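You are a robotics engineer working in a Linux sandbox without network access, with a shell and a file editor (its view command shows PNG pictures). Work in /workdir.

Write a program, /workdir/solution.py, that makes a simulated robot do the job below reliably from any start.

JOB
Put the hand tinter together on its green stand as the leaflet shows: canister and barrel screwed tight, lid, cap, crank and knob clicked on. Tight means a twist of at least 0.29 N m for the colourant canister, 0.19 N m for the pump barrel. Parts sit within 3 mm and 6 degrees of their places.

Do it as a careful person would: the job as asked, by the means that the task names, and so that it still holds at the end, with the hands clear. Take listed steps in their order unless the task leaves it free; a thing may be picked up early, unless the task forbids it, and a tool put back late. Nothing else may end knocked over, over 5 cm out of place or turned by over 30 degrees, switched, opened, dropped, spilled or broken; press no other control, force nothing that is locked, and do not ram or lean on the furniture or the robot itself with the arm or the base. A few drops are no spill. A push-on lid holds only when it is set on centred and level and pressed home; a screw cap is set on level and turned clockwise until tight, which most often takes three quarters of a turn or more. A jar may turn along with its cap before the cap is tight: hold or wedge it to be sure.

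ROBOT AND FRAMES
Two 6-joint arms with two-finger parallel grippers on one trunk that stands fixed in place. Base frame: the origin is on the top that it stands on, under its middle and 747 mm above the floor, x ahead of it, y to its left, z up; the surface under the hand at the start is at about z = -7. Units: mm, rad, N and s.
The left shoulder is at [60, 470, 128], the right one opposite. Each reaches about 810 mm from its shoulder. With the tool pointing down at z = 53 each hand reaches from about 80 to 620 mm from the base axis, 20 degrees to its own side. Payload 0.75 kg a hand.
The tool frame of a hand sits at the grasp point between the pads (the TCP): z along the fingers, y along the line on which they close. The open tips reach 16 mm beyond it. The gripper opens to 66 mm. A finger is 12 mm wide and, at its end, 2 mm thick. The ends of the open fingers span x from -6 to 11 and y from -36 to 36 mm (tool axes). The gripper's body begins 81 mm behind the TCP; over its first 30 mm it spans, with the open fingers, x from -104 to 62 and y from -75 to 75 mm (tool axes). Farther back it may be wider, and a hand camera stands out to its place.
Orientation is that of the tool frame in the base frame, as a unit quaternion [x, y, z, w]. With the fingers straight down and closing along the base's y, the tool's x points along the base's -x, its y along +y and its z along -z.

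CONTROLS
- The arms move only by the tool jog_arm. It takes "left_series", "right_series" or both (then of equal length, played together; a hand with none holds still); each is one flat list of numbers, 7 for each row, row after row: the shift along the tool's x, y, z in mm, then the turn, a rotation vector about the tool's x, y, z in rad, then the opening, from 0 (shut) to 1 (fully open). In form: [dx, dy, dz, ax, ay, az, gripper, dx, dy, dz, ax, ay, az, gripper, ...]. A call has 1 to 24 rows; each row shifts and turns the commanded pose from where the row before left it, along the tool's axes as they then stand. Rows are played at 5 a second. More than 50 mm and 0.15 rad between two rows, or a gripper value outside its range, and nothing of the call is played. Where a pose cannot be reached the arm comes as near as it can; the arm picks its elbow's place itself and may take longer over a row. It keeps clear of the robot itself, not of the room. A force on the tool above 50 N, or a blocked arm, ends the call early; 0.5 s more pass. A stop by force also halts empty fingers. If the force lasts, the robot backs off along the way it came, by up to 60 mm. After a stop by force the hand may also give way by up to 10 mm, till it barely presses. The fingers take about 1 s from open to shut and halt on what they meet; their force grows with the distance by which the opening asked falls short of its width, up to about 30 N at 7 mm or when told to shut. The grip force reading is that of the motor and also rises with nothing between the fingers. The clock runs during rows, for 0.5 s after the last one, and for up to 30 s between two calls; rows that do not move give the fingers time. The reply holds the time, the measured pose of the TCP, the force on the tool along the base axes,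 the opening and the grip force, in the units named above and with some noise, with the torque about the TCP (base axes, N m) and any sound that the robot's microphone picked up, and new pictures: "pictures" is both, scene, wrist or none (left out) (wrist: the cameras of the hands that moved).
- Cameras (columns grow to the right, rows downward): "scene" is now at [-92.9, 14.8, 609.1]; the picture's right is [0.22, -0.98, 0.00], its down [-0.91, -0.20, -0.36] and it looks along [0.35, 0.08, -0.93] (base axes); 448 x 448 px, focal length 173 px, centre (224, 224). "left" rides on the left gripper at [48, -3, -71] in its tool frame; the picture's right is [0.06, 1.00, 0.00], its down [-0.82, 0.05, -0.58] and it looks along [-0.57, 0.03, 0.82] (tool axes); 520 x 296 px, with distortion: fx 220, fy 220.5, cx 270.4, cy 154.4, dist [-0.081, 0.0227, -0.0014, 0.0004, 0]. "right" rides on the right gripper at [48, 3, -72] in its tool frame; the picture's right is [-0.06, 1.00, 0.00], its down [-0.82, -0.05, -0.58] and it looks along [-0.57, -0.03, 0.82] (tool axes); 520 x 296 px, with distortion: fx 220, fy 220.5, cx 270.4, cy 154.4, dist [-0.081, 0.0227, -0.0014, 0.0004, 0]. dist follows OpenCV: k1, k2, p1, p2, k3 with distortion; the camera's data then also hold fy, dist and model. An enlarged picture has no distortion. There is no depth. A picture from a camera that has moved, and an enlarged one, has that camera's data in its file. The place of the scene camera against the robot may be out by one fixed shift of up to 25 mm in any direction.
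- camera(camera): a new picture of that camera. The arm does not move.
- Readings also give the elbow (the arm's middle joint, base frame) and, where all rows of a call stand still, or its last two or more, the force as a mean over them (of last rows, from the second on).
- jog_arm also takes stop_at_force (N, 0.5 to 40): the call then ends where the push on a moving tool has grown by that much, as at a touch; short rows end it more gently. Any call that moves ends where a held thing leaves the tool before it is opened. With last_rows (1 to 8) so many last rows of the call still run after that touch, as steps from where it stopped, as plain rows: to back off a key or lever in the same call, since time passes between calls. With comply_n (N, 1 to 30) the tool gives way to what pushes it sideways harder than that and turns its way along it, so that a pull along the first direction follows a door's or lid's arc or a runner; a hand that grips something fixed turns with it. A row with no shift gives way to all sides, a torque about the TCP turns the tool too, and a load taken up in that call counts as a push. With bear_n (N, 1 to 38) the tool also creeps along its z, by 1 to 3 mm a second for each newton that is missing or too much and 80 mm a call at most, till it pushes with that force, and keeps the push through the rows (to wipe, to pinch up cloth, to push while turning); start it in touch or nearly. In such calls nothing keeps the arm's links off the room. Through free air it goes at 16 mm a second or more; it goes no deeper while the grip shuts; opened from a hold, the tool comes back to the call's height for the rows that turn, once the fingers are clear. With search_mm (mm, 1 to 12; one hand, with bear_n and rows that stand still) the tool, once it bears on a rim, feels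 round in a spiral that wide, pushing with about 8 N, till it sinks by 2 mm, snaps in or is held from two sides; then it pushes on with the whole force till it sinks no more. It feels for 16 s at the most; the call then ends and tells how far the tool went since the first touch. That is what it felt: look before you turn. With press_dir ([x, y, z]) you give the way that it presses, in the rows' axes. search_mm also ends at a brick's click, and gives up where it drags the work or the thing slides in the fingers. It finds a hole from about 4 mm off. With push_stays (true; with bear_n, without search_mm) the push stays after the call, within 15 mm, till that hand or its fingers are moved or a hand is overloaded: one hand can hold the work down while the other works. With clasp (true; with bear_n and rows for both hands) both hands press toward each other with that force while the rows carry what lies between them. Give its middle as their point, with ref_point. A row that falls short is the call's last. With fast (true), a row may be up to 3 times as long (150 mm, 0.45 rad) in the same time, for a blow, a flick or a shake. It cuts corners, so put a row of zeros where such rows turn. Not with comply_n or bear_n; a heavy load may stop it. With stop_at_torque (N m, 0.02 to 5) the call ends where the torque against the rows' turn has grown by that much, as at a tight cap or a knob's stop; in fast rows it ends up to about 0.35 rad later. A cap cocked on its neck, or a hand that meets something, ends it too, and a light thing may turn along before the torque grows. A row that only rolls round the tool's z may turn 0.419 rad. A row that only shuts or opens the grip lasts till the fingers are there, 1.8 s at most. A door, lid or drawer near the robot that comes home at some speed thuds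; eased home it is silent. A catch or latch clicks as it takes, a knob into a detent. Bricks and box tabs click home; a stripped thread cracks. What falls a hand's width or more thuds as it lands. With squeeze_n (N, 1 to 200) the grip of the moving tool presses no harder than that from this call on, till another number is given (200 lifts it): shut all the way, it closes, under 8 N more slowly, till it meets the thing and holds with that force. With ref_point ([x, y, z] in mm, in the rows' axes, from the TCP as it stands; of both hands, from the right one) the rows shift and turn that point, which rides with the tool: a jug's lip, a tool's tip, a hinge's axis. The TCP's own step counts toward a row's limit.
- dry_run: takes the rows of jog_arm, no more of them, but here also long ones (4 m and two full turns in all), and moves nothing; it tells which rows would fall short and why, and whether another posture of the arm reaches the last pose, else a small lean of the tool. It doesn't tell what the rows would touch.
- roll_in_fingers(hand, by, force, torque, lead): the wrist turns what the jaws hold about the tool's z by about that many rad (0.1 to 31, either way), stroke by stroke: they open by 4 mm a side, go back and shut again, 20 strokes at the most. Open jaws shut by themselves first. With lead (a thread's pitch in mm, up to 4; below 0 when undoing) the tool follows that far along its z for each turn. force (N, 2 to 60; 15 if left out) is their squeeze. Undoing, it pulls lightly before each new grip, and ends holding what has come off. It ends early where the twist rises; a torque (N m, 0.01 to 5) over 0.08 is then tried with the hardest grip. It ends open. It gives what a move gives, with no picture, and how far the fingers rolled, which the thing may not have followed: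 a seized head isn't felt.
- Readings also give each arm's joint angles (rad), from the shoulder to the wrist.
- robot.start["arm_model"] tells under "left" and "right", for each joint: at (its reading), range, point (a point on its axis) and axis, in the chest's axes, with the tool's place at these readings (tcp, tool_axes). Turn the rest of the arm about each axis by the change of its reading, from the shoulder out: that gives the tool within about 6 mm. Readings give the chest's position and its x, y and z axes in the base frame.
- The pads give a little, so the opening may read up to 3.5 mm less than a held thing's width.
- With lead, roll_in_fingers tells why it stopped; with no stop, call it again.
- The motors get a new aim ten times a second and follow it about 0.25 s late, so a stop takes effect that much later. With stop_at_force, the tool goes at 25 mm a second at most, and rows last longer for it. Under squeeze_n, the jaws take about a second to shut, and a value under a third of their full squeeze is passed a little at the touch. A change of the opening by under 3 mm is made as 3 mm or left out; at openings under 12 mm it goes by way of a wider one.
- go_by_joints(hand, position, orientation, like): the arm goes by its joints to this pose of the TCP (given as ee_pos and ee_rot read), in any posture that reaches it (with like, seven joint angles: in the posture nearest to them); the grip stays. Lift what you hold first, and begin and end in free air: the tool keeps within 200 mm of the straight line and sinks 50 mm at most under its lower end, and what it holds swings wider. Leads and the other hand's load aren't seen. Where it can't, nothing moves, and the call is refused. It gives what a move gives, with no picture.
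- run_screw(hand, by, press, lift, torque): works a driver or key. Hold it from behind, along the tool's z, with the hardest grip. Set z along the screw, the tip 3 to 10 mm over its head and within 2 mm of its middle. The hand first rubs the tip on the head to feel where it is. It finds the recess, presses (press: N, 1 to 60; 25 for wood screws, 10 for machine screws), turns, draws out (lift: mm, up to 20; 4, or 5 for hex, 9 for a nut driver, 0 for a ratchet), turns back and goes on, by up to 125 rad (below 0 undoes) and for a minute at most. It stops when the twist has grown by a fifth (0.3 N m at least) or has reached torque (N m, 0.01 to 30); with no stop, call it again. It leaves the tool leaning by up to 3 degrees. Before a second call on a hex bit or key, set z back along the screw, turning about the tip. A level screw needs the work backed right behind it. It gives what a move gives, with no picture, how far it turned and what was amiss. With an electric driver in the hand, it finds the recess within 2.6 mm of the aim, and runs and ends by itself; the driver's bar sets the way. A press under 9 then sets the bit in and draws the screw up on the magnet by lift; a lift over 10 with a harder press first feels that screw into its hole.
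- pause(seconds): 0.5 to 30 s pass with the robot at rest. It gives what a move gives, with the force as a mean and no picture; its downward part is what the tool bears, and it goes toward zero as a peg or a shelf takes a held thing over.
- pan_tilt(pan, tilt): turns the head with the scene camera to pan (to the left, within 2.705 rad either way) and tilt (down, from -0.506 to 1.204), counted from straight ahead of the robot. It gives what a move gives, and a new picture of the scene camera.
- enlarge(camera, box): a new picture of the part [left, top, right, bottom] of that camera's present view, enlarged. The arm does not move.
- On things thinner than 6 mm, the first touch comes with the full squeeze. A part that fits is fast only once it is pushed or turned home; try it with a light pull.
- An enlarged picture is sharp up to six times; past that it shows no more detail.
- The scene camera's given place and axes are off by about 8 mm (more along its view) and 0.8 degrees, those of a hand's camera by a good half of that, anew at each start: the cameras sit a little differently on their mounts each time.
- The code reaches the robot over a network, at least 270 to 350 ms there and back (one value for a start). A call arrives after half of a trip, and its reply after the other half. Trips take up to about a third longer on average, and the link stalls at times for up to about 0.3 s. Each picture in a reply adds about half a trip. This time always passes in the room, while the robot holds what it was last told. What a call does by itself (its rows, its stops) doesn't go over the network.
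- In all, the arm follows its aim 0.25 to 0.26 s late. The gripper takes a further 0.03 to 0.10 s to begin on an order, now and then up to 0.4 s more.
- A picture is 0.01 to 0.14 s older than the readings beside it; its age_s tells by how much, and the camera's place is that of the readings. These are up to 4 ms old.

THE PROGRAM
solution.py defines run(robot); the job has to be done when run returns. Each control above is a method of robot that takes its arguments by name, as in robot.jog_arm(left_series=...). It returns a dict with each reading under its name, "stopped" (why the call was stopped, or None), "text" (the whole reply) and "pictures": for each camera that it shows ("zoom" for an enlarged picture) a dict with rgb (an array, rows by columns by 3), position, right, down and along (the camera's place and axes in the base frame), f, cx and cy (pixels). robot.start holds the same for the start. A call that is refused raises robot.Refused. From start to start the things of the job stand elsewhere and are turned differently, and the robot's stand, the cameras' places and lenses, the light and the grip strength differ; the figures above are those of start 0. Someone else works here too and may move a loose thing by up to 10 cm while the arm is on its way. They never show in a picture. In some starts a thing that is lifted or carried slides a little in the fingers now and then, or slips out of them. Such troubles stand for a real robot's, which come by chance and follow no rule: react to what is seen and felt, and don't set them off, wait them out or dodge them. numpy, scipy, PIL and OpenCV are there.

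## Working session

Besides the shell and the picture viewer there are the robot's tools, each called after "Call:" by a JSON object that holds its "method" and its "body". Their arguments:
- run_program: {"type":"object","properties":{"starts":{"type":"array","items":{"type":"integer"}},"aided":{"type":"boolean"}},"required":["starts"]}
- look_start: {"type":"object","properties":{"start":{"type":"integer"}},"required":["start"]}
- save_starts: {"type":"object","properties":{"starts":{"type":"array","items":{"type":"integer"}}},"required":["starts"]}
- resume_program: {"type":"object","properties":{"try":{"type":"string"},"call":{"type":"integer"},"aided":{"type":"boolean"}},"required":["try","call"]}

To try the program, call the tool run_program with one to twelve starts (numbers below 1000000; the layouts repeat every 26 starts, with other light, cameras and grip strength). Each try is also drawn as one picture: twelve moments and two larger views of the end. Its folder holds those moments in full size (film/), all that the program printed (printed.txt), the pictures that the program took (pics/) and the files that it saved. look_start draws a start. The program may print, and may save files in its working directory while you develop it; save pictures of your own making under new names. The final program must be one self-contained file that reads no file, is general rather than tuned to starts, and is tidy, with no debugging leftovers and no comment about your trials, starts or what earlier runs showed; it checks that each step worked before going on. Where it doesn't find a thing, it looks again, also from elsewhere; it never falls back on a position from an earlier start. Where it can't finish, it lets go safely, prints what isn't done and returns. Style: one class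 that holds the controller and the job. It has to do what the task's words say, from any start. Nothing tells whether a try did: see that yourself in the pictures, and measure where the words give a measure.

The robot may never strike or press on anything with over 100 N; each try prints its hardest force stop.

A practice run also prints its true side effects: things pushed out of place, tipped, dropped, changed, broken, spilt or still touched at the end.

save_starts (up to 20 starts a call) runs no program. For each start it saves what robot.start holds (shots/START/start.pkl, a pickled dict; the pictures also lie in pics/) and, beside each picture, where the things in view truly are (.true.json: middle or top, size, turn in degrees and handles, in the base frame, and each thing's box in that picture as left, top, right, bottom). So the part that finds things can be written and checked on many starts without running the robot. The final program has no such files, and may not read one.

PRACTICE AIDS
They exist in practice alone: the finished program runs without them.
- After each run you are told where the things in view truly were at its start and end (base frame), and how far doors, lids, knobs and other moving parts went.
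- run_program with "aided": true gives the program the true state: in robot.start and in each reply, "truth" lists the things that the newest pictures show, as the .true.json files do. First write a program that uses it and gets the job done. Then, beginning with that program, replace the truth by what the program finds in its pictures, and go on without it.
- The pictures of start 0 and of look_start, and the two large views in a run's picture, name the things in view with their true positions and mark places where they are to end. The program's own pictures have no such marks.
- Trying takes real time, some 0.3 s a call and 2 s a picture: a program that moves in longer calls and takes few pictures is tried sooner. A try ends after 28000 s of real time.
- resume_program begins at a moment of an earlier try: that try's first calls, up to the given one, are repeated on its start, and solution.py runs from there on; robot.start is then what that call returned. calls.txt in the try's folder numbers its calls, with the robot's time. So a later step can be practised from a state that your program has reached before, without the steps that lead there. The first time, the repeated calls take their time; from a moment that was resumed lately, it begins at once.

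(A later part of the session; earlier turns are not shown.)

```bash
cd /workdir && cat parts/f_control.py
```

```text
# ---------------------------------------------------------------- calibration

# What is measured at each start: for each arm six joint offsets and six errors of its camera's
# mount, six errors of the scene camera, and the stand's x, y, z and heading.
SLOTS = {'left': np.arange(12), 'right': np.arange(12, 24), 'scene': np.arange(24, 30), 'stand': np.arange(30, 34)}
ARM_DOUBT = np.r_[np.array([0.6, 0.6, 0.6, 2, 2, 2]) * DEG, 4, 4, 4, [0.5 * DEG] * 3]
DOUBT = np.r_[ARM_DOUBT, ARM_DOUBT, 15, 15, 15, [0.8 * DEG] * 3, 1e3, 1e3, 5, 10]
NOMINAL = np.r_[np.zeros(32), -5, 0]


def true_poses(shot, errors):
    """Where the camera, and the tool that it rides on, were for a picture."""
    own = errors[SLOTS[shot.camera]]
    camera = shot.given @ twist(own[-6:])
    if shot.camera == 'scene':
        return camera, None
    correction = forward(shot.camera, shot.q + own[:6]) @ inv(forward(shot.camera, shot.q))
    return correction @ camera, correction @ shot.tool


def stand_pose(errors):
    x, y, z, heading = errors[SLOTS['stand']]
    return shift(x, y, z) @ turn(Z, heading)


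def adjusted(errors, free, sightings_):
    """The errors that best explain the edges seen of the stand and the fingers."""
    def misfit(values):
        trial = errors.copy()
        trial[free] = values
        parts = [((trial - NOMINAL) / DOUBT)[free]]
        for shot, solids, m in sightings_:
            camera, tool = true_poses(shot, trial)
            world = apply(stand_pose(trial) if solids is STAND else tool, m.points)
            pixels = project(Record(pose=camera, f=m.view.f, centre=m.view.centre), world)
            error = ((pixels - m.targets) * m.normals).sum(1) / 0.6
            parts.append(error / (1 + (error / 2) ** 2) ** 0.25 * np.sqrt(m.weight * min(1, 40 / len(error))))
        return np.concatenate(parts)
    result = errors.copy()
    result[free] = least_squares(misfit, errors[free], x_scale='jac', ftol=1e-5).x
    return result


# ---------------------------------------------------------------- the controller and the job

NEAR, FAR, HOVER = 50.0, 110.0, 24.0  # from where the hand looks before it grips, and before it inserts
POISE = 4.5  # from where it takes aim
SOFT_SQUEEZE, FULL_SQUEEZE = 3, 200
TURNS, LEAD = 6 * np.pi, 1 / np.pi  # both threads: three turns of 2 mm
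SCREW_GRIPS = {'canister': (56, 85, 20), 'barrel': (30, 75, FULL_SQUEEZE)}  # width, height of the tips, squeeze
ATTEMPTS = 8
DEAD_BAND = np.array([1, 1.2, 1.2, 1.5, 1.5, 6]) / 1000
BUMP = 22.0


class Mishap(Exception):
    """Something went wrong that another attempt may put right."""


class Assembler:
    """Drives both arms. The left one assembles; the right one brings what is beyond its reach."""

    def __init__(self, robot):
        self.robot, self.reading = robot, robot.start
        self.errors, self.bias = NOMINAL.copy(), np.zeros(3)
        self.hands = {}
        for side in SIDES:
            q = joints_in(self.reading, side)
            self.hands[side] = Record(command=q - lag(q, 0), sag=np.zeros(6), drag=np.zeros(6),
                                      mount=inv(forward(side, q)) @ given_pose(robot.start['pictures'][side]),
                                      opening=WIDEST, load=None, calibrated=False)
        self.table = Record(height=NOMINAL[32], rim=None)
        self.trunk = [body(POLE, np.eye(4))] + [body(ARM_FOOT, shift(*SHOULDER[side][:2], 0)) for side in SIDES]
        self.furniture, self.limits, self.rack, self.loose, self.mounted = [], [], [], {}, {}
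        self.racked, self.last_seen, self.false_places, self.bad_grasps = set(), {}, [], []
        self.clicked = False
        self.random = np.random.default_rng(0)

    # ------------------------------------------------------------ state

    def joints(self, side):
        return joints_in(self.reading, side) + self.offsets(side)

    def offsets(self, side):
        return self.errors[SLOTS[side][:6]]

    def read_tool(self, side):
        return frame(forward(side, joints_in(self.reading, side))[:3, :3], self.reading[side + '_ee_pos'])

    def tool(self, side):
        read = forward(side, joints_in(self.reading, side))
        return forward(side, self.joints(side)) @ inv(read) @ self.read_tool(side)

    def mount(self, side):
        return self.hands[side].mount @ twist(self.errors[SLOTS[side][6:]])

    def on_stand(self, x, height):
        return shift(*self.bias) @ stand_pose(self.errors) @ shift(x, 0, height)

    def fixed(self):
        return [*self.trunk, *self.furniture, *self.rack, *self.mounted.values()]

    def obstacles(self, but=None):
        return self.fixed() + [part for name, part in self.loose.items() if name != but]

    def reaches(self, side, q):
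        return np.all((q - self.offsets(side) > JOINT_LOW) & (q - self.offsets(side) < JOINT_HIGH), -1)

    def room(self, side, q, opening=None, but=None):
        """For each posture, the least gap between the arm with its load and anything else."""
        hand = self.hands[side]
        at_tool = hand_balls(self.reading[side + '_width'] if opening is None else opening)
        if hand.load:
            at_tool = np.vstack([at_tool, placed(hand.load.pose, skin(hand.load.solids))])
        gaps, valid = np.full(len(q), -np.inf), self.reaches(side, q)
        balls = arm_balls(side, q[valid], at_tool)
        above = (balls[..., 2] - balls[..., 3]).min(-1) - self.table.height
        gaps[valid] = np.minimum(clearance(balls, self.obstacles(but) + self.limits), above)
        return gaps

    # ------------------------------------------------------------ motion

    def take_in(self, side, reading):
        """Keep the reply to a move. Tells whether a stop that was asked for came."""
        hand, self.reading, stopped = self.hands[side], reading, reading['stopped'] or ''
        self.clicked |= bool(re.search('heard:.*(snap|click)', reading['text']))
        if stopped or 'short by' in reading['text']:
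            hand.command = None
        if hand.load and ('left the tool' in stopped or reading[side + '_width'] < hand.load.width / 2):
            self.last_seen[hand.load.name], hand.load = self.tool(side)[:3, 3], None
            raise Mishap('it slipped out of the fingers')
        if 'passed its limit' in stopped or 'blocked' in stopped:
            raise Mishap('the hand met something')
        return bool(stopped)

    def jog(self, side, rows, **options):
        """Play rows of six numbers. Tells whether a stop that was asked for came."""
        series = np.c_[rows, np.full(len(rows), self.hands[side].opening / WIDEST)]
        calls = [{side + '_series': series[first:first + 24].ravel().tolist()} for first in range(0, len(series), 24)]
        return any(self.take_in(side, self.robot.jog_arm(**call, **options)) for call in calls)

    def command_for(self, side, q, way):
        """The command that brings the joints to a posture when they come the given way."""
        hand = self.hands[side]
        return q - self.offsets(side) - lag(q, way) - hand.sag + way * hand.drag

    def anchor(self, side):
        """Rows count from the commanded pose. Where a stop has left that unknown, command a known one."""
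        hand = self.hands[side]
        if hand.command is None:
            command = self.command_for(side, self.joints(side), 0)
            pose = forward(side, command)
            try:
                self.take_in(side, self.robot.go_by_joints(
                    hand=side, position=pose[:3, 3].tolist(), like=np.insert(command * JOINT_SIGN[side], 2, 0).tolist(),
                    orientation=Rotation.from_matrix(pose[:3, :3]).as_quat().tolist()))
            except self.robot.Refused:
                command = joints_in(self.reading, side)
            hand.command = command

    def follow(self, side, path, free=False, **options):
        """Move through some postures, commanding each joint ahead by what it will lag.

        A move that ends in free air teaches how far that was off.
        """
        hand = self.hands[side]
        if np.isnan(path).any():
            raise Mishap('a pose is out of reach')
        self.anchor(side)
        start = last = self.joints(side)
        way, poses = np.zeros(6), [forward(side, hand.command)]
        for q in path:
            moves = abs(q - last) > DEAD_BAND
            way, last = np.where(moves, np.sign(q - last), way), np.where(moves, q, last)
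            hand.command = self.command_for(side, last, way)
            poses.extend(between(poses[-1], forward(side, hand.command), 45, 0.145))
        stopped = self.jog(side, [untwist(inv(a) @ b) for a, b in zip(poses, poses[1:])], **options)
        if free and hand.command is not None:
            q = self.joints(side)
            way = np.where(way, way, np.sign(q - start) * (abs(q - start) > 2 * DEAD_BAND))
            surprise = np.clip(self.command_for(side, q, way) - hand.command, -0.015, 0.015) * abs(way)
            hand.sag = np.clip(hand.sag + 0.45 * surprise, -0.035, 0.035)
            hand.drag = np.clip(hand.drag - 0.15 * way * surprise, -0.003, 0.008)
        return stopped

    def glide(self, side, goal, step=10.0, **options):
        """Move the tool along a straight line."""
        return self.follow(side, inverse(side, between(self.tool(side), goal, step)), **options)

    def come_down(self, side, goal, **options):
        """Come to a pose from above, in ever shorter moves."""
        return any(self.glide(side, shift(0, 0, above) @ goal, 4, free=True, **options) for above in (12, 5, 0))

    def rock(self, side, drop):
        """Lower the hand by the shoulder alone, so that it keeps to one arc however the joints stick."""
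        step = np.eye(6)[1] * drop / norm((self.tool(side)[:3, 3] - SHOULDER[side])[:2])
        self.follow(side, self.joints(side) + np.outer((0.5, 1), step))

    def relax(self, side):
        self.follow(side, self.joints(side)[None])

    def take_aim(self, side, foot, target, free):
        """Hover with a point of the tool's frame where rocking will lower it exactly on a target."""
        for count in range(9 if free else 2):
            q, gap = self.joints(side), target - apply(self.tool(side), foot)
            rates = np.array([1e3 * apply(forward(side, q + d) - forward(side, q), foot) for d in 1e-3 * np.eye(6)])
            if norm(gap - rates[1] * gap[2] / rates[1, 2]) < 0.45 + 0.05 * count:
                return
            joints = max(([1, 3, 4], [1, 0, 4], [1, 0, 3]),
                         key=lambda j: abs(np.linalg.det(rates[j])) * (0.4 if 0 in j else 1))
            change = np.linalg.solve(rates[joints].T, gap)
            change[0] += POISE / rates[1, 2]
            change[0] *= abs(change[0] * rates[1, 2]) > 1.8
            q[joints] += np.clip(change, -0.04, 0.04)
            self.follow(side, q[None], free)

    def leg(self, side, start, end, step):
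        """Postures on the straight way between two, with the tool's steps about so long."""
        tools = forward(side, np.linspace(start, end, 9))
        length = max(norm(np.diff(tools[:, :3, 3], axis=0), axis=1).max(),
                     250 * max(map(angle_between, tools, tools[1:]))) * 8
        return np.linspace(start, end, int(length / step) + 2)

    def route(self, side, end):
        """The corners of a free way to a posture."""
        start = self.joints(side)
        margin = 1e-3 + np.zeros(6)
        start = np.clip(start, JOINT_LOW + self.offsets(side) + margin, JOINT_HIGH + self.offsets(side) - margin)
        first, last = self.room(side, np.array([start, end]))
        if last < -2:
            raise Mishap('there is no room for the hand')

        def raised(q, height):
            tool = forward(side, q)
            inward = unit((SHOULDER[side] - tool[:3, 3]) * (1, 1, 0))
            options = inverse(side, np.array([shift(*height * Z + back * inward) @ tool for back in (0, 40, 90)]))
            return list(options[self.reaches(side, options)][:1])

        def detours():
            yield []
            rise = forward(side, end)[2, 3] - forward(side, start)[2, 3]
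            for extra in (0, 50, 110, 180):
                yield raised((start + end) / 2, abs(rise) / 2 + extra + 20)
                yield raised(start, max(rise, 0) + extra) + raised(end, max(-rise, 0) + extra)
            for _ in range(150):
                share, (up, over, down) = self.random.random(6), self.random.random(3) * (150, 250, 150)
                middle = start + (end - start) * share + self.random.normal(0, 0.25, 6)
                yield raised(start, up) + raised(middle, over) + raised(end, down)

        best = (-np.inf, None)
        for count, corners in enumerate(detours()):
            corners = [start, *corners, end]
            path = np.vstack([self.leg(side, a, b, 12)[1:] for a, b in zip(corners, corners[1:])])
            gone = 12 * np.arange(len(path))
            wanted = np.minimum(np.minimum(first + 0.1 * gone, last + 0.1 * gone[::-1]) - 1, 22)
            spare = ((self.room(side, path) - wanted) / np.maximum(wanted, 4)).min()
            best = max(best, (spare, corners), key=lambda b: b[0])
            if best[0] > -0.01 * min(count, 60):
                return best[1]
        raise Mishap('there is no free way')

    def travel(self, side, goal):
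        """Move through free air to a tool pose."""
        corners = self.route(side, inverse(side, goal))
        for start, end in zip(corners, corners[1:]):
            if abs(end - start).max() > 0.003:
                shares = np.linspace(0, 1, len(self.leg(side, start, end, 24)) + 1)[1:, None]
                self.follow(side, start + (end - start) * (shares - np.sin(2 * np.pi * shares) / 16))
        if norm(self.tool(side)[:3, 3] - goal[:3, 3]) > 25:
            raise Mishap('the arm fell short')

    def grip(self, side, opening, **options):
        self.hands[side].opening = opening
        self.jog(side, np.zeros((1, 6)), **options)

    def bear(self, side, force, rows, **options):
        """Press straight down with a force, for the time of some rows."""
        self.jog(side, np.zeros((rows, 6)), bear_n=force, press_dir=(-self.tool(side)[2, :3]).tolist(), **options)
        self.hands[side].command = None

    def withdraw(self, side):
        """Draw the hand back along its fingers or upward, whichever has more room."""
        tool = self.tool(side)
        goals = [goal for d in (NEAR, NEAR / 2) for goal in (tool @ shift(0, 0, -d), shift(0, 0, d) @ tool)]
        rooms = [min(self.room(side, inverse(side, between(tool, goal, 6))).min(), 0) for goal in goals]
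        if np.isfinite(max(rooms)):
            self.glide(side, goals[np.argmax(rooms)], 8)

    def park(self, side):
        if norm(self.tool(side)[:3, 3] - PARKED[side][:3, 3]) > 60:
            self.travel(side, PARKED[side])

    def call_on(self, side):
        """Clear the other arm away, and have this one calibrated."""
        self.park(SIDES[side == 'left'])
        if not self.hands[side].calibrated:
            self.calibrate(side, SLOTS[side], [])
```

```bash
cd /workdir && cat parts/g_seeing.py
```

```text
    # ------------------------------------------------------------ seeing

    def shoot(self, camera, window):
        picture = self.robot.enlarge(camera=camera, box=[int(v) for v in window])['pictures']['zoom']
        return self.shot_of(camera, picture)

    def shot_of(self, camera, picture):
        shot = Record(camera=camera, picture=picture, given=given_pose(picture))
        if camera != 'scene':
            shot.q, shot.tool = joints_in(self.reading, camera), self.read_tool(camera)
            shot.fingers = fingers(self.reading[camera + '_width'])
        return shot

    def view_of(self, shot):
        camera, tool = true_poses(shot, self.errors)
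        view = make_view(shot.picture, camera)
        view.shot, view.hidden_by = shot, [] if tool is None else [body(shot.fingers, tool)]
        return view

    def look_at(self, side, points):
        """A hand camera's view, enlarged as far as it still holds some points."""
        lens = Record(pose=self.tool(side) @ self.mount(side), **vars(HAND_LENS))
        pixels = np.clip(project(lens, points), 0, lens.size)
        half = np.clip((np.ptp(pixels, axis=0) / lens.size).max(), 0.2, 1) * lens.size / 2
        middle = np.clip((pixels.min(0) + pixels.max(0)) / 2, half, lens.size - half)
        return self.view_of(self.shoot(side, np.r_[middle - half, middle + half]))

    def look(self, side, centre, radius):
        across = (self.tool(side) @ self.mount(side))[:3, :2].T
        return self.look_at(side, centre + 1.1 * radius * np.r_[across, -across])

    def shoot_table(self, wide=False):
        """A sharp picture from the head of the middle of the table, or of all of it."""
        lefts, tops = (range(0, 349, 87), (95, 182, 269)) if wide else ((50, 140, 230), (122, 212))
        tiles = [self.shoot('scene', (x, y, x + 100, y + 100)).picture for x in lefts for y in tops]
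        return self.shot_of('scene', stitch(tiles))

    def vantages(self, side, target, distances, margin):
        """Free postures from which a hand's camera sees a point beyond the fingertips."""
        radial = np.arctan2(*(target - SHOULDER[side])[1::-1])
        attitudes = [(0, 0), (0, -20), *product(range(-70, 71, 35), (20, 35, 50))]
        heading, tilt, roll, far = np.array([(*a, r, d) for a in attitudes for r in range(-160, 161, 40)
                                             for d in distances], float).T
        tools = pointing(radial + heading * DEG, tilt * DEG, roll * DEG)
        ahead = self.mount(side)[:3, 3] + far[:, None] * unit(np.array([-0.3, 0, 1]))
        tools[:, :3, 3] = target - np.einsum('nij,nj->ni', tools[:, :3, :3], ahead)
        q = inverse(side, tools)
        return q[self.room(side, q) > margin]

    def calibrate(self, side, free, evidence):
        """Measure an arm's errors by looking at the stand from postures that differ widely."""
        self.grip(side, WIDEST)
        target = apply(stand_pose(self.errors), middle_of(STAND))
        options = self.vantages(side, target, (250, 290) if side == 'left' else (280, 340, 400, 470), 24)
        options = options[(awkwardness(options) < 3) & (forward(side, options)[:, 2, 3] > 175)]
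        visited, shots = [], []
        while len(options) and len(shots) < 8 and len(visited) < 14:
            novelty = np.min([norm((options - q) * (3, 3, 3, 1, 2, 1), axis=1) for q in visited] or [0], 0)
            visited.append(options[np.argmax(novelty - 0.25 * abs(options - self.joints(side)).max(1))])
            try:
                self.travel(side, forward(side, visited[-1]))
            except Mishap:
                continue
            view = self.look(side, target, 110)
            fit = self.stand_in(view)
            if fit.support > 0.55 and fit.shown > 0.4:
                shots.append(view.shot)
                evidence.append((view.shot, STAND, fit.matches[0]))
                self.adjust(free, evidence)
        if len(shots) < 4:
            raise Mishap(f'the {side} hand does not see the stand')
        for shot in shots[::2]:
            view = self.view_of(shot)
            fit = refine([view], view.hidden_by.pop(), [], [3, 3, 3, 0.01, 0.01, 0.01], 3)
            evidence += [(shot, shot.fingers, m) for m in fit.matches if fit.support > 0.4]
        self.adjust(free, evidence)
        self.hands[side].calibrated = True

    def adjust(self, free, evidence):
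        self.errors = adjusted(self.errors, free, evidence)
        self.mounted['stand'] = body(STAND, stand_pose(self.errors))
        self.table.height = stand_pose(self.errors)[2, 3]

    def stand_in(self, view):
        """Fit the stand in a view whose own pose may be some degrees off."""
        stand = stand_pose(self.errors)
        rests = frame(stand[:3, :3]) @ turn(Z, np.arange(-8, 9, 4) * DEG)
        kind = Record(**{**vars(STAND_KIND), 'rests': rests})
        pixel = project(view, apply(stand, middle_of(STAND)))
        poses = [stand, *guesses(view, kind, pixel, stand[2, 3], unmasked(view, 'green', [], self.table))]
        return max((refine([view], body(STAND, pose), [], [15, 15, 15, 0.06, 0.06, 0.06], 8) for pose in poses),
                   key=lambda fit: fit.support)

    def get_ready(self):
        """Find the stand and the furniture, calibrate the left arm, and find the parts."""
        for side in SIDES:
            self.glide(side, PARKED[side], 30)
        wide = [self.shot_of('scene', self.robot.pan_tilt(pan=pan, tilt=tilt)['pictures']['scene'])
                for pan, tilt in ((0.6, 0.85), (-0.7, 0.85), (0.0, 0.85), (0.0, 1.2))]
        for whole in (False, True):
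            shot = self.shoot_table(whole)
            stand = best_of(sightings(self.view_of(shot), STAND_KIND, self.table, self.trunk, 25, most=3))
            if stand.rating > 0.6:
                break
        else:
            raise Mishap('the stand is not to be seen')
        evidence, free = [(shot, STAND, stand.matches[0])], np.r_[SLOTS['scene'], SLOTS['stand']]
        self.adjust(free, evidence)
        self.map_room(wide)
        with self.avoiding(body([box('', (-100, 700), (-400, 700), (0, 125))], np.eye(4))):
            self.calibrate('left', np.r_[SLOTS['left'], free], evidence)
        self.map_room(wide)
        self.survey(self.view_of(shot), self.to_do())

    def map_room(self, shots):
        """Note the leaflets in some wide views, the wall behind them, and the cloth and table in the last view."""
        self.table.rim, self.furniture = None, []
        views = [self.view_of(shot) for shot in shots]
        found = [fit for view in views for fit in leaflets(view, self.table, self.trunk)]
        while found:
            self.furniture.append(best_of(found))
            found = [fit for fit in found if norm(fit.place - self.furniture[-1].place) > 300]
        wall = max([600] + [apply(fit.pose, corners_of(LEAFLET))[:, 0].max() - 20 for fit in self.furniture])
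        self.limits = [body(POLE_GUARD, np.eye(4)), body(WALL, shift(min(wall, 680), 0, 0))]
        self.furniture += heaps(views[-1], self.table.height)
        self.table.rim = table_rim(views[-1], self.table.height, stand_pose(self.errors)[:3, 3])

    def to_do(self):
        return [step.name for step in STEPS if step.name not in self.mounted]

    def note(self, name, fit):
        self.loose[name], self.last_seen[name] = fit, fit.place

    def survey(self, view, names):
        """Search a whole view for some parts. Where two fit the same spot, the better takes it."""
        for name in names:
            self.loose.pop(name, None)
        self.racked -= set(names)
        if set(names) & set(RACK_PLACES):
            self.find_rack(view)
        others = self.obstacles()
        found = [(name, fit) for name in names if name not in self.loose
                 for fit in sightings(view, KINDS[name], self.table, others, 2.5) if fit.rating > 0.55]
        for name, fit in sorted(found, key=lambda pair: -pair[1].rating):
            taken = (clearance(np.r_[fit.place, 0][None, None], self.obstacles())[0] < 1
                     or clearance(placed(fit.pose[None], skin(fit.solids)), self.fixed())[0] < -8)
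            refuted = sum(other == name and norm(fit.place - place) < size_of(fit.solids) / 2
                          for other, place in self.false_places)
            if name not in self.loose and not taken and fit.rating > 0.55 + 0.25 * refuted:
                self.note(name, fit)

    def find_rack(self, view):
        """Find the rack by what stands in it, and note those parts."""
        rods = [name for name in self.to_do() if name in RACK_PLACES]
        others = [b for b in self.obstacles() if not any(b.solids is s for s in (RACK, *map(SHAPES.get, rods)))]
        for names, kind in RACK_KINDS.items():
            rack = best_of(sightings(view, kind, self.table, others, 1, most=3) if set(names) <= set(rods) else [])
            if rack.rating > 0.65:
                rack.pose[2, 3] = self.table.height
                self.rack = [body(RACK, rack.pose)]
                for name in names:
                    rod = refine([view], body(RACKED[name].solids, rack.pose @ RACK_PLACES[name]), others + self.rack,
                                 [0.7, 0.7, 0.5, 0.005, 0.005, 0.001 if KINDS[name].is_round else 0.05], 2.5)
                    rod.solids, rod.level = SHAPES[name], self.table.height + RACK_PLACES[name][2, 3]
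                    rod.place = apply(rod.pose, middle_of(rod.solids))
                    if rod.support > 0.3:
                        self.note(name, rod)
                        self.racked.add(name)
                return

    def sight_again(self, view, name):
        """The best fit of a part near where it was seen before."""
        old, others = self.loose[name], self.obstacles(name)
        kind, doubt = (RACKED[name], 0.3) if name in self.racked else (KINDS[name], 1.5)
        pose, lean = old.pose, 0.1
        if old.level is not None:
            pose, lean = shift(0, 0, old.level - self.table.height - self.sunk(name, pose)) @ pose, 0.01
        fits = [refine([view], body(kind.solids, shift(*4.5 * way) @ pose), others, [4, 4, doubt, lean, lean, 0.1], 4)
                for way in (0 * X, X, Y, -X, -Y)]
        fits = [rated(view, kind, fit, others, old.place) for fit in fits]
        if old.level is not None:
            pixel = project(view, apply(pose, middle_of([s for s in kind.solids if s.colour == kind.colour])))
            free = unmasked(view, kind.colour, self.fixed(), self.table)
            fits.append(sighting(view, kind, pixel, old.level, others, free, doubt, old.place))
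        fit = best_of(f for f in fits if f.rating and (name not in self.racked or norm(f.place - old.place) < 15))
        fit.solids, fit.level = SHAPES[name], old.level
        return fit

    def look_over(self, side, name, radius):
        """Look at a part from nearby, and bring it and what lies round it up to date."""
        view, missing = self.look(side, self.loose[name].place, radius), {}
        for other, old in list(self.loose.items()):
            if other == name or (norm(old.place - self.last_seen[name]) < 130 and other not in self.racked
                                 and outline(view, old, self.obstacles(other)).shown > 0.7):
                fit = self.sight_again(view, other)
                if fit.rating > 0.55:
                    self.note(other, fit)
                else:
                    missing[other] = old
        if name in missing and name in self.racked:
            del self.loose[name], missing[name]
        self.survey(view, list(missing))
        if name in missing and name not in self.loose:
            self.false_places.append((name, missing.pop(name).place))
        self.loose = {**missing, **self.loose}

    def visible(self, camera, points):
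        gaps = points - camera.pose[:3, 3]
        depth, _ = cast(self.fixed() + camera.hidden_by, camera.pose[:3, 3], unit(gaps))
        seen = (depth > norm(gaps, axis=1) - 1) & in_picture(camera, project(camera, points), 25)
        return seen & (cKDTree(points[~seen]).query(points)[0] > 21)

    def peek(self, points, chance):
        """Bring a hand's camera over the likeliest of some points. Returns the hand and which points it sees."""
        near = cKDTree(points).query_ball_point(points, 60)
        best = np.argmax([chance[i].sum() for i in near])
        for side in SIDES:
            options = self.vantages(side, points[best], (220, 300), 24)
            if len(options):
                self.call_on(side)
                self.grip(side, WIDEST)
                tools = forward(side, self.random.permutation(options)[:25])
                cameras = [Record(pose=tool @ self.mount(side), hidden_by=[body(fingers(WIDEST), tool)],
                                  **vars(HAND_LENS)) for tool in tools]
                seen = [self.visible(c, points) & (norm(points - c.pose[:3, 3], axis=1) < 380) for c in cameras]
                pick = np.argmax([chance[s].sum() for s in seen])
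                self.travel(side, tools[pick])
                return side, seen[pick]
        return None, np.isin(np.arange(len(points)), near[best])

    def search(self, name):
        """Find a part again: from the head, then with the hands' cameras where the head cannot see."""
        for side in SIDES:
            self.park(side)
        for whole in (False, True):
            known, view = dict(self.loose), self.view_of(self.shoot_table(whole))
            self.survey(view, self.to_do())
            self.loose = {**known, **self.loose}
            if name in self.loose:
                return
        points = np.array([(x, y, self.table.height + 10) for x in range(-150, 650, 20) for y in range(-400, 700, 20)])
        points = points[[inset(self.table, p) > -10 for p in points]]
        points = points[clearance(np.c_[points, np.zeros(len(points))][:, None], self.fixed()) > 5]
        origin = self.last_seen.get(name, stand_pose(self.errors)[:3, 3])
        chance = np.where(self.visible(view, points), 0.15, 1) * np.exp(-norm((points - origin)[:, :2], axis=1) / 150)
        for _ in range(14):
            side, seen = self.peek(points, chance)
            if side:
                view = self.view_of(self.shoot(side, (0, 0, *HAND_LENS.size)))
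                self.survey(view, [n for n in self.to_do() if n not in self.loose])
            chance *= np.where(seen, 0.05, self.random.uniform(0.8, 1, len(points)))
            if name in self.loose:
                return
        self.false_places.clear()
        raise Mishap('it is not to be seen')
```

```bash
cd /workdir && cat parts/h_job.py
```

```text
    # ------------------------------------------------------------ choosing a grasp

    def ease(self, side, name, pose, rise):
        """How well each grasp of a part at a pose can be come to, and left upward by rise."""
        grasps = grasps_of(name)
        tools = pose @ grasps.tools
        index = np.flatnonzero((tools[:, 2, 2] < -0.3) & (abs(tools[:, 2, 1]) < 0.55))
        tools = tools[index]
        q = inverse(side, np.array([tools, tools @ shift(0, 0, -20), tools @ shift(0, 0, -NEAR),
                                    shift(0, 0, min(rise / 2, 25)) @ tools, shift(0, 0, rise) @ tools]))
        score, others = np.full(len(index), -np.inf), self.obstacles(name) + self.limits
        for opening in np.unique(grasps.opening):
            some = np.flatnonzero(self.reaches(side, q).all(0) & (grasps.opening[index] == opening))
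            balls = arm_balls(side, q[:, some], hand_balls(opening))
            above, slim = balls[..., 2] - balls[..., 3] - self.table.height, balls[..., 3] < 11
            high = np.where(slim, above - min(self.sunk(name, pose), 0) > 1.2, above > 4).all((0, 2))
            some, balls = some[high], balls[:, high]
            if len(some):
                slim = balls[0, 0, :, 3] < 11
                tips = clearance(balls[:, :, slim], others, 8).min(0)
                rest = clearance(balls[:, :, ~slim], others, 16).min(0)
                score[some] = np.where((tips > 1) & (rest > 1), 1.5 * (tips - 8) + 0.8 * (rest - 16), -np.inf)
        score -= awkwardness(q).max(0) + 8 * abs(tools[:, 2, 1])
        for bad in self.bad_grasps:
            score -= [5 * (norm(bad[:3, 3] - t[:3, 3]) < 25 and angle_between(bad, t) < 25 * DEG) for t in tools]
        good = score > -np.inf
        return Record(side=side, pose=pose, rise=rise, index=index[good], score=score[good], q=q[0, good])

    def sunk(self, name, pose):
        """The height of a part's lowest point over the table; below zero by the error of measurement."""
        return apply(pose, corners_of(SHAPES[name]))[:, 2].min() - self.table.height

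    def carry(self, name, here, there):
        """The best way to take a part from one pose to another in one grip."""
        grasps = grasps_of(name)
        if not len(here.index) or not len(there.index):
            return Record(score=-np.inf)
        start = here.score - grasps.cost[here.index] - 1.5 * np.sqrt(abs(here.q - self.joints(here.side)).max(1))
        total = start[:, None] + there.score - 0.5 * abs(here.q[:, None] - there.q).max(2)
        total[grasps.key[here.index, None] != grasps.key[there.index]] = -np.inf
        i, j = np.unravel_index(total.argmax(), total.shape)
        first, second = here.index[i], there.index[j]
        return Record(score=total[i, j], name=name, side=here.side, rise=here.rise, goal=there.pose, direct=False,
                      tool=here.pose @ grasps.tools[first], grasp=grasps.tools[second],
                      width=grasps.width[first], opening=grasps.opening[first])

    def plan(self, step):
        """How to move a part next: to its place, or to a spot where it can be gripped better."""
        name, pose = step.name, self.loose[step.name].pose
        entry = self.on_stand(step.x, step.entry)[:3, 3] - pose[:3, 3]
        rise = max(45, entry[2] + 12) if norm(entry[:2]) < 30 else 45
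        home = self.ease('left', name, self.on_stand(step.x, step.rest), step.entry - step.rest + HOVER)
        here = [self.ease('left', name, pose, rise)]
        best = self.carry(name, here[0], home)
        best.direct = True
        if best.score < -20:
            here = [h for h in (*here, self.ease('right', name, pose, rise)) if len(h.index)]
            for spot, rest in product(self.free_spots(name) if here else [], set_downs(name)):
                between_ = self.ease('left', name, shift(*spot) @ rest, 45)
                onward = self.carry(name, between_, home).score
                for h in here:
                    option = self.carry(name, h, between_ if h.side == 'left' else
                                        self.ease('right', name, between_.pose, 45))
                    option.score += max(onward, -40) / 2 - 6 - 3 * (rest[2, 2] < 0.9)
                    best = max(best, option, key=lambda o: o.score)
        return best if best.score > -np.inf else None

    def free_spots(self, name):
        """A few open places on the table, between the part and the stand."""
        points = np.array([(x, y, self.table.height) for x in range(120, 480, 30) for y in range(-150, 480, 30)])
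        room = np.minimum(clearance(np.c_[points + 10 * Z, np.zeros(len(points))][:, None], self.obstacles(name), 110),
                          [inset(self.table, p) - 30 for p in points])
        merit = room - 0.08 * norm(points - self.last_seen[name], axis=1)
        merit[room < size_of(SHAPES[name]) / 2 + 5] = -np.inf
        chosen = []
        while len(chosen) < 5 and merit.max() > -np.inf:
            chosen.append(points[merit.argmax()])
            merit[norm(points - chosen[-1], axis=1) < 100] = -np.inf
        return chosen

    # ------------------------------------------------------------ handling

    def reach_for(self, step):
        """Bring a hand before a part, looking at it on the way, and return the plan that still holds."""
        name, looked, hopeless = step.name, None, 0
        for count in range(9):
            if name not in self.loose:
                self.search(name)
                looked = None
            plan = self.plan(step)
            if plan:
                side, before, far = plan.side, plan.tool @ shift(0, 0, -NEAR), plan.tool @ shift(0, 0, -FAR)
                left = untwist(inv(self.tool(side)) @ before)
                if looked == side and norm(left[:3]) < 12 + 2 * count and norm(left[3:]) < 0.3:
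                    return plan
                self.call_on(side)
                if self.hands[side].opening != plan.opening:
                    self.grip(side, plan.opening)
                self.travel(side, far if looked != side and self.room(side, inverse(side, far[None]))[0] > 10 else before)
            else:
                hopeless += 1
                side = hopeless < 3 and self.peek(self.loose[name].place[None], np.ones(1))[0]
                if not side:
                    self.false_places.append((name, self.loose.pop(name).place))
                    raise Mishap('no hand can get at it')
            self.look_over(side, name, 110 if looked != side else 25 + size_of(SHAPES[name]) / 2)
            looked = side
        raise Mishap('its place stays unsure')

    def take(self, plan):
        side, hand = plan.side, self.hands[plan.side]
        if hand.opening != plan.opening:
            self.grip(side, plan.opening)
        self.bad_grasps.append(plan.tool)
        self.reach_in(side, plan.tool)
        self.grip(side, 0, squeeze_n=SOFT_SQUEEZE if plan.name in SOFT else FULL_SQUEEZE)
        del self.loose[plan.name]
        self.racked.discard(plan.name)
        if not -5 < self.reading[side + '_width'] - plan.width < 2:
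            raise Mishap('the grip missed')
        off = inv(self.tool(side)) @ plan.tool
        pose, site = off @ inv(plan.grasp), apply(off, PADS)
        pose = nudged(pose, site, np.r_[-site[1] * Y, pose[1, 2] * np.cross(Y, pose[:3, 2])])  # the pads square it up
        hand.load = Record(name=plan.name, solids=SHAPES[plan.name], width=plan.width, opening=plan.opening, pose=pose)
        if self.glide(side, shift(0, 0, plan.rise) @ self.tool(side), 5, stop_at_force=BUMP + 5):
            raise Mishap('it is caught')
        self.bad_grasps.pop()

    def reach_in(self, side, tool):
        """Bring the open fingers round something, moving along them."""
        for back in (32, 18, 10, 4, 0):
            goal = tool @ shift(0, 0, -back)
            stopped = self.glide(side, goal, 4, free=back > 15, stop_at_force=BUMP)
            if stopped or (back < 15 and norm((self.tool(side) - goal)[:3, 3]) > 6):
                raise Mishap('the fingers met something')
        if norm((self.tool(side) - tool)[:3, 3]) > 1.7:
            self.glide(side, tool)

    def check_load(self, side, view):
        """Measure how the part lies between the fingers: it may have slid or swung."""
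        load, tool = self.hands[side].load, self.tool(side)
        kind, local = KINDS[load.name], Record(**vars(view))
        local.pose, local.hidden_by = inv(tool) @ view.pose, [body(view.shot.fingers, np.eye(4))]
        others = [body(b.solids, inv(tool) @ b.pose) for b in self.mounted.values()]
        squash = 1 - (self.reading[side + '_width'] + 0.8) / load.width if load.name in SOFT else 0
        solids = moved(load.solids, frame(np.eye(3) - squash * np.outer(load.pose[1, :3], load.pose[1, :3])))

        def fit_from(slide, swing):
            pose = nudged(load.pose, PADS, np.r_[-slide * tool[2, :3] * (1, 0, 1), swing * DEG * Y])
            fit = refine([local], body(solids, pose), others, [1.8, 0.8, 1.8, 0.02, 0.05, 0.04], 3.5)
            change = fit.pose @ inv(load.pose)
            surprise = np.hypot(norm(apply(change, PADS) - PADS) / 3, angle_between(fit.pose, load.pose) / (4 * DEG))
            fit.rating = (fit.support + fit.all_round) / 2 / kind.usual - 0.06 * np.log(1 + surprise ** 2)
            return fit

        fit = max((fit_from(*start) for start in product((-3, 0, 3, 7, 12), (0, -4, 4, -10, 10, -20, 20))),
                  key=lambda other: other.rating)
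        if fit.rating < 0.5:
            raise Mishap('it does not show well between the fingers')
        load.pose = fit.pose
        return fit

    def lower(self, side, pose, caught, rocks=0):
        """Lower the load to a pose, or until it bears on something. Returns the height of its foot.

        The joints are springs, so the length of a step bounds its push. Below caught it may push harder.
        """
        load, stalls = self.hands[side].load, 0
        reached = (self.tool(side) @ load.pose)[2, 3]
        while reached > pose[2, 3] and stalls < (4 if pose[2, 3] + 7 < reached < caught else 2) and not self.clicked:
            if rocks > 0 and stalls < 2:
                self.rock(side, 3 + 1.5 * stalls)
            else:
                self.glide(side, shift(0, 0, reached - pose[2, 3] - 4 - stalls) @ pose @ inv(load.pose), 2.5)
            before, reached = reached, (self.tool(side) @ load.pose)[2, 3]
            stalls, rocks = (stalls + 1, rocks) if before - reached < 1.1 else (0, rocks - 1)
        return reached

    def let_go(self, side, level=None):
        hand = self.hands[side]
        self.relax(side)
        load, hand.load = hand.load, None
        pose = self.tool(side) @ load.pose
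        self.note(load.name, Record(solids=load.solids, pose=pose, level=level, place=apply(pose, middle_of(load.solids))))
        self.grip(side, load.opening)
        self.withdraw(side)

    def set_down(self, side, pose):
        """Put the load on the table."""
        load = self.hands[side].load
        self.travel(side, shift(0, 0, 35) @ pose @ inv(load.pose))
        self.check_load(side, self.look(side, apply(self.tool(side) @ load.pose, middle_of(load.solids)), 60))
        self.come_down(side, shift(0, 0, 7) @ pose @ inv(load.pose))
        self.lower(side, shift(0, 0, -2) @ pose, -np.inf)
        self.let_go(side, self.table.height)

    def fetch(self, step):
        """Get a part into the left hand, held so that it can go to its place."""
        for _ in range(5):
            plan = self.reach_for(step)
            self.take(plan)
            if plan.direct:
                return
            self.set_down(plan.side, plan.goal)
        raise Mishap('no good grip was found')

    # ------------------------------------------------------------ assembling

    def check_base(self, step, view, others):
        """Measure where what a part goes on lies, as this posture of the arm sees it."""
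        stand = stand_pose(self.errors)
        solids = [s for name in step.on for s in moved(self.mounted[name].solids, inv(stand) @ self.mounted[name].pose)]
        others = others + [b for name, b in self.mounted.items() if name not in step.on]
        fit = refine([view], body(solids, stand), others, [2, 2, 1.5, 0.002, 0.002, 0.002], 3)
        self.bias = (fit.pose @ shift(step.x, 0, step.rest) - stand @ shift(step.x, 0, step.rest))[:3, 3]
        if fit.support < 0.4:
            self.bias = np.zeros(3)
        return fit

    def insert(self, step):
        """Set the part in the left hand on its place, and let go."""
        load = self.hands['left'].load
        for _ in range(3):
            self.travel('left', self.on_stand(step.x, step.entry + HOVER) @ inv(load.pose))
            view = self.look_at_column(step, step.entry + HOVER)
            self.check_load('left', view)
            self.check_base(step, view, [body(load.solids, self.tool('left') @ load.pose)])
            start, end = (self.on_stand(step.x, height) @ inv(load.pose) for height in (step.entry + 5, step.rest))
            self.check_way(start, end)
            self.come_down('left', start)
            if self.feel_in(step):
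                self.let_go('left')
                return
            self.glide('left', shift(0, 0, HOVER - 5) @ start, 5)
        raise Mishap('it does not go in')

    def feel_in(self, step):
        """Lower the load on its place. Where it stands on a rim, lift it and try the next likeliest spot."""
        grid = np.mgrid[-4:4.1:0.25, -4:4.1:0.25, :1].reshape(3, -1).T
        chance = 1 / (1 + (norm(grid, axis=1) / 2) ** 2)
        entry, caught = self.on_stand(step.x, step.entry)[:3, 3], self.on_stand(step.x, step.caught)[2, 3]
        foot, reached = self.hands['left'].load.pose[:3, 3], entry[2]
        for _ in range(6):
            aim = grid[chance.argmax()]
            self.take_aim('left', foot, np.r_[entry[:2], reached] + aim, free=reached > entry[2] - 2.5)
            tried = apply(self.tool('left'), foot) - entry
            reached = self.lower('left', shift(*aim) @ self.on_stand(step.x, step.rest - 2), caught, rocks=3)
            if reached < caught or self.clicked:
                return True
            chance *= 1 - 0.9 * np.exp(-(norm((grid - tried)[:, :2], axis=1) / 1.1) ** 4)
            self.rock('left', -POISE)
        return False

    def check_way(self, start, end):
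        """Make sure that the hand, as it holds the part now, can go from one pose to another."""
        q = inverse('left', between(start, end, 15))
        balls = hand_balls(self.hands['left'].load.opening)
        if not self.reaches('left', q).all() or clearance(arm_balls('left', q, balls), self.obstacles()).min() < -2:
            raise Mishap('it has moved too far between the fingers')

    def look_at_column(self, step, foot):
        low, high = min(foot, step.entry) - 30, max(foot, step.entry if step.height < 50 else 0) + step.height
        low = min(low, step.rest) if step.entry - step.rest < 50 else low
        return self.look_at('left', apply(self.on_stand(step.x, 0), turned('', (36, low), (36, high)).corners))

    def inspect(self, step, heights):
        """Look at a part's place. Tells whether the part stands there, its foot at one of some heights."""
        kind, view = KINDS[step.name], self.look_at_column(step, heights[0])
        self.check_base(step, view, [body(kind.solids, self.on_stand(step.x, heights[0]))])
        place, others = self.on_stand(step.x, 0), [b for name, b in self.mounted.items() if name != step.name]

        def fit_from(pose, spread):
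            spreads = [spread, spread, 1 + spread, spread / 35, spread / 35, 0.15]
            fit = rated(view, kind, refine([view], body(kind.solids, place @ pose), others, spreads, 3.5), others)
            if spread == 1:
                fit.rating = fit.all_round / kind.usual * ramp(fit.shown, 0.2, 0.45)
            return fit

        fit = best_of(fit_from(shift(0, 0, foot), 1) for foot in heights)
        rivals = [fit_from(shift(0, 0, foot), 1) for foot in np.arange(max(heights) + 5, step.entry + 3, 4)]
        if fit.rating < 0.8:
            leans, feet = ((22, 45), (step.entry - 5, step.caught - 3)) if step.height < 50 else ((8,), (step.caught,))
            rivals += [fit_from(turn(Z, way) @ shift(lean / 15, 0, foot) @ turn(Y, lean * DEG) @ turn(Z, -way), 5)
                       for way, lean, foot in product(np.arange(0, 360, 45) * DEG, leans, feet)]
            rivals += [fit_from(turn(Z, way * DEG) @ shift(0, 0, heights[0]), 1)
                       for way in range(15, 0 if kind.is_round else 360, 15)]
        fit = max(fit, *rivals, key=lambda other: other.rating + 0.12 * (other is fit))
        offset = inv(place) @ fit.pose
        lean, heading = np.arccos(min(offset[2, 2], 1)), 0 if kind.is_round else np.arctan2(offset[1, 0], offset[0, 0])
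        heading = np.arctan(np.tan(heading)) if step.name == 'paddle' else heading
        stands = norm(offset[:2, 3]) < 3 and offset[2, 3] < max(heights) + 3.5 and max(lean / 2, abs(heading)) < 4 * DEG
        self.loose.pop(step.name, None)
        if fit.rating > 0.62:
            fit.level = None
            fit.stuck = norm(offset[:2, 3]) < 4.5 and offset[2, 3] < step.caught + 2 and abs(heading) < 4 * DEG
            self.note(step.name, fit)
        return fit.rating > 0.62 and stands

    def confirm(self, step, *heights):
        """Inspect a part from where the hand is, and if that shows a fault, from elsewhere too."""
        if norm((self.tool('left') - self.on_stand(step.x, step.rest))[:2, 3]) < 90 and self.inspect(step, heights):
            return True
        self.face(step)
        return self.inspect(step, heights)

    def free_sector(self, step, tool, opening):
        """The widest angle that the upright hand can roll through round a part, and the pose where that begins."""
        q = np.tile(inverse('left', tool), (59, 1))
        q[:, 5] = np.linspace(-2.9, 2.9, 59) + self.offsets('left')[5]
        tools = forward('left', q)
        room = np.min([self.room('left', inverse('left', shift(0, 0, height) @ tools), opening, step.name)
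                       for height in (step.home - step.rest, 0, 25)], 0)
        runs = [list(run) for free, run in groupby(range(len(room)), lambda i: room[i] > 2) if free]
        run = max(runs, key=len, default=[])
        if len(run) < 3:
            raise Mishap('there is no room to turn it')
        return 0.1 * (len(run) - 1), tools[run[0]]

    def screw(self, step):
        """Turn a part clockwise, stroke by stroke, until the twist shows that it is tight.

        The wrist springs back from such a stop, so last strokes follow in which the pads slip.
        """
        width, height, squeeze = SCREW_GRIPS[step.name]
        opening, clear = min(WIDEST, width + 12), step.height - height + 25
        stroke, first = self.free_sector(step, self.on_stand(step.x, step.rest + height + TIP) @ pointing(0), opening)
        self.grip('left', opening)
        self.travel('left', shift(0, 0, clear) @ first)
        if self.come_down('left', first, stop_at_force=BUMP):
            raise Mishap('the fingers met something')
        total, limit, stops, tight = 0.0, TURNS + 2.5, 0, False
        while total < limit - 0.05:
            start = shift(0, 0, -min(total, TURNS) * LEAD) @ first
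            self.roll(inverse('left', start)[5] - self.joints('left')[5], 0.35, 0)
            if norm((self.tool('left') - start)[:3, 3]) > 1.3:
                self.glide('left', start, free=True)
            self.grip('left', 0, squeeze_n=squeeze if total < TURNS + 0.5 or tight else FULL_SQUEEZE)
            if not -5 < self.reading['left_width'] - width < 2:
                raise Mishap('it is not between the fingers')
            before, angle = self.joints('left')[5], min(stroke, limit - total, max(TURNS - total, 0) + 0.7)
            stopped = self.roll(angle, 0.2 if total + angle < TURNS - 1 else 0.1, LEAD if total < TURNS else 0,
                                **({} if tight else {'stop_at_torque': 1.25 * step.torque}))
            total += max(self.joints('left')[5] - before, 0) if stopped else angle
            stops = stops + 1 if stopped else 0
            if stopped and (total > TURNS - 1 or stops == 3):
                tight, limit = True, total + 0.4
            self.grip('left', opening)
        self.glide('left', shift(0, 0, clear + 10) @ self.tool('left'))
        return tight

    def roll(self, angle, step, lead, **options):
        """Turn the left hand about its own axis, going along it by lead for each rad."""
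        self.anchor('left')
        hand, count = self.hands['left'], int(abs(angle) / step) + 1
        hand.command = inverse('left', forward('left', hand.command) @ shift(0, 0, lead * angle))
        hand.command[5] += angle
        return self.jog('left', np.tile([0, 0, lead, 0, 0, 1], (count, 1)) * angle / count, **options)

    def press(self, step, pose):
        """Press a part home with the fingertips, until it clicks if it is to."""
        top = apply(pose, corners_of([s for s in SHAPES[step.name] if abs(s.middle[0]) < 1])[:, 2].max() * Z)
        tools = shift(*top) @ pointing(self.random.uniform(0, 2 * np.pi, 60)) @ shift(-PAD_X, 0, -TIP)
        sink = self.on_stand(step.x, step.home)[2, 3] - pose[2, 3]
        q = inverse('left', np.array([shift(0, 0, height) @ tools for height in (sink, 0, 30)]))
        room = clearance(arm_balls('left', np.nan_to_num(q), hand_balls(step.tips)[hand_balls(0)[:, 3] > 2]),
                         self.obstacles(step.name), 12).min(0)
        levelling = 50 * abs(tools[:, :3, 1] @ pose[:3, 2])
        merit = np.where(self.reaches('left', q).all(0) & (room > 0),
                         room + levelling - awkwardness(q[0]) - abs(q[0] - self.joints('left')).max(1), -np.inf)
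        if merit.max() == -np.inf:
            raise Mishap('there is no room to press it')
        tool = tools[merit.argmax()]
        self.grip('left', step.tips)
        self.travel('left', shift(0, 0, 36) @ tool)
        if self.come_down('left', shift(0, 0, 5) @ tool, stop_at_force=BUMP):
            raise Mishap('the fingers met something')
        self.take_aim('left', (PAD_X, 0, TIP), top, True)
        self.rock('left', 5)
        for force in (15, 25, 33, 38) if step.snaps else (10, 16):
            if not self.clicked:
                self.bear('left', force, 6 + int(-sink / 4))
        self.glide('left', shift(0, 0, 40) @ tool, 8)
        if step.snaps and not self.clicked:
            raise Mishap('it does not click')

    @contextmanager
    def avoiding(self, thing):
        self.furniture.append(thing)
        try:
            yield
        finally:
            self.furniture.pop()

    def face(self, step):
        """Bring the open left hand where it sees a part's place aslant."""
        self.call_on('left')
        self.grip('left', WIDEST)
        target = self.on_stand(step.x, step.rest + step.height / 2)[:3, 3]
        column = turned('', (30, DECK), (30, min(step.entry, step.rest + 60) + step.height))
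        with self.avoiding(body([column], self.on_stand(step.x, 0))):
            options = self.vantages('left', target, (150 + step.height / 2, 200 + step.height / 2), 12)
            options = self.random.permutation(options)[:60]
            if not len(options):
                raise Mishap('its place cannot be looked at')
            part = body(SHAPES[step.name], self.on_stand(step.x, step.rest))
            others = [b for name, b in self.mounted.items() if name != step.name]
            cameras = [Record(pose=tool @ self.mount('left'), hidden_by=[], **vars(HAND_LENS))
                       for tool in forward('left', options)]
            cost = [8 * abs(unit(c.pose[:3, 3] - target)[2] - 0.6) - 5 * outline(c, part, others).shown for c in cameras]
            cost += awkwardness(options) + abs(options - self.joints('left')).max(1) / 2
            self.travel('left', forward('left', options[cost.argmin()]))

    def recover(self):
        """After a mishap: put down what is still held, and draw the hands clear."""
        for side, hand in self.hands.items():
            if hand.load:
                self.put_away(side)
            elif norm(self.tool(side)[:3, 3] - PARKED[side][:3, 3]) > 60:
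                if hand.opening == 0:
                    self.grip(side, min(WIDEST, self.reading[side + '_width'] + 12))
                self.withdraw(side)

    def put_away(self, side):
        """Lay the load on a free spot of the table, as it is held, feeling for the table."""
        load, tool = self.hands[side].load, self.tool(side)
        try:
            self.withdraw(side)
            self.last_seen[load.name] = tool[:3, 3]
            below = apply(frame(tool[:3, :3]) @ load.pose, corners_of(load.solids))[:, 2].min()
            goals = np.array([shift(*spot + (30 - below) * Z) @ turn(Z, angle) @ frame(tool[:3, :3])
                              for spot in self.free_spots(load.name) for angle in (0, 0.7, -0.7, 1.5, -1.5)])
            room = self.room(side, inverse(side, goals.reshape(-1, 4, 4)))
            if len(room) and room.max() > 5:
                self.travel(side, goals[room.argmax()])
                self.lower(side, shift(0, 0, -45) @ self.tool(side) @ load.pose, -np.inf)
        finally:
            if self.hands[side].load:
                self.let_go(side, self.table.height)

    def fit_part(self, step):
        """One attempt at a step of the leaflet."""
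        was_brought = norm((self.last_seen.get(step.name, np.inf) - self.on_stand(step.x, 0)[:3, 3])[:2]) < 40
        seated = was_brought and self.confirm(step, step.rest, step.home)
        if not seated:
            self.clicked = False
            self.fetch(step)
            self.insert(step)
            seated = self.clicked or self.confirm(step, step.rest)
        if not seated and not (step.tips and getattr(self.loose.get(step.name), 'stuck', False)):
            raise Mishap('it does not sit on its place')
        if step.torque and not self.screw(step):
            raise Mishap('it does not get tight')
        if not seated or (step.snaps and not self.clicked):
            self.press(step, self.on_stand(step.x, step.rest) if seated else self.loose[step.name].pose)
        if (not seated or step.home < step.rest) and not self.confirm(step, step.home):
            raise Mishap('it is not home')
        self.loose.pop(step.name, None)
        self.mounted[step.name] = body(SHAPES[step.name], stand_pose(self.errors) @ shift(step.x, 0, step.home))

    def try_step(self, step):
        self.clicked = False
        for attempt in range(ATTEMPTS):
            try:
                if attempt:
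                    self.recover()
                self.fit_part(step)
                return
            except (Mishap, self.robot.Refused) as trouble:
                print(f'{step.name}: {trouble}')
        raise Mishap(f'the {step.name} could not be fitted')

    def run(self):
        try:
            self.get_ready()
            for step in STEPS:
                self.try_step(step)
        except (Mishap, self.robot.Refused) as trouble:
            print(f'Giving up: {trouble}. Not done: {", ".join(self.to_do())}.')
        for finish in (self.recover, lambda: self.park('left'), lambda: self.park('right')):
            try:
                finish()
            except (Mishap, self.robot.Refused) as trouble:
                print(f'While clearing the hands: {trouble}')


def run(robot):
    Assembler(robot).run()
```

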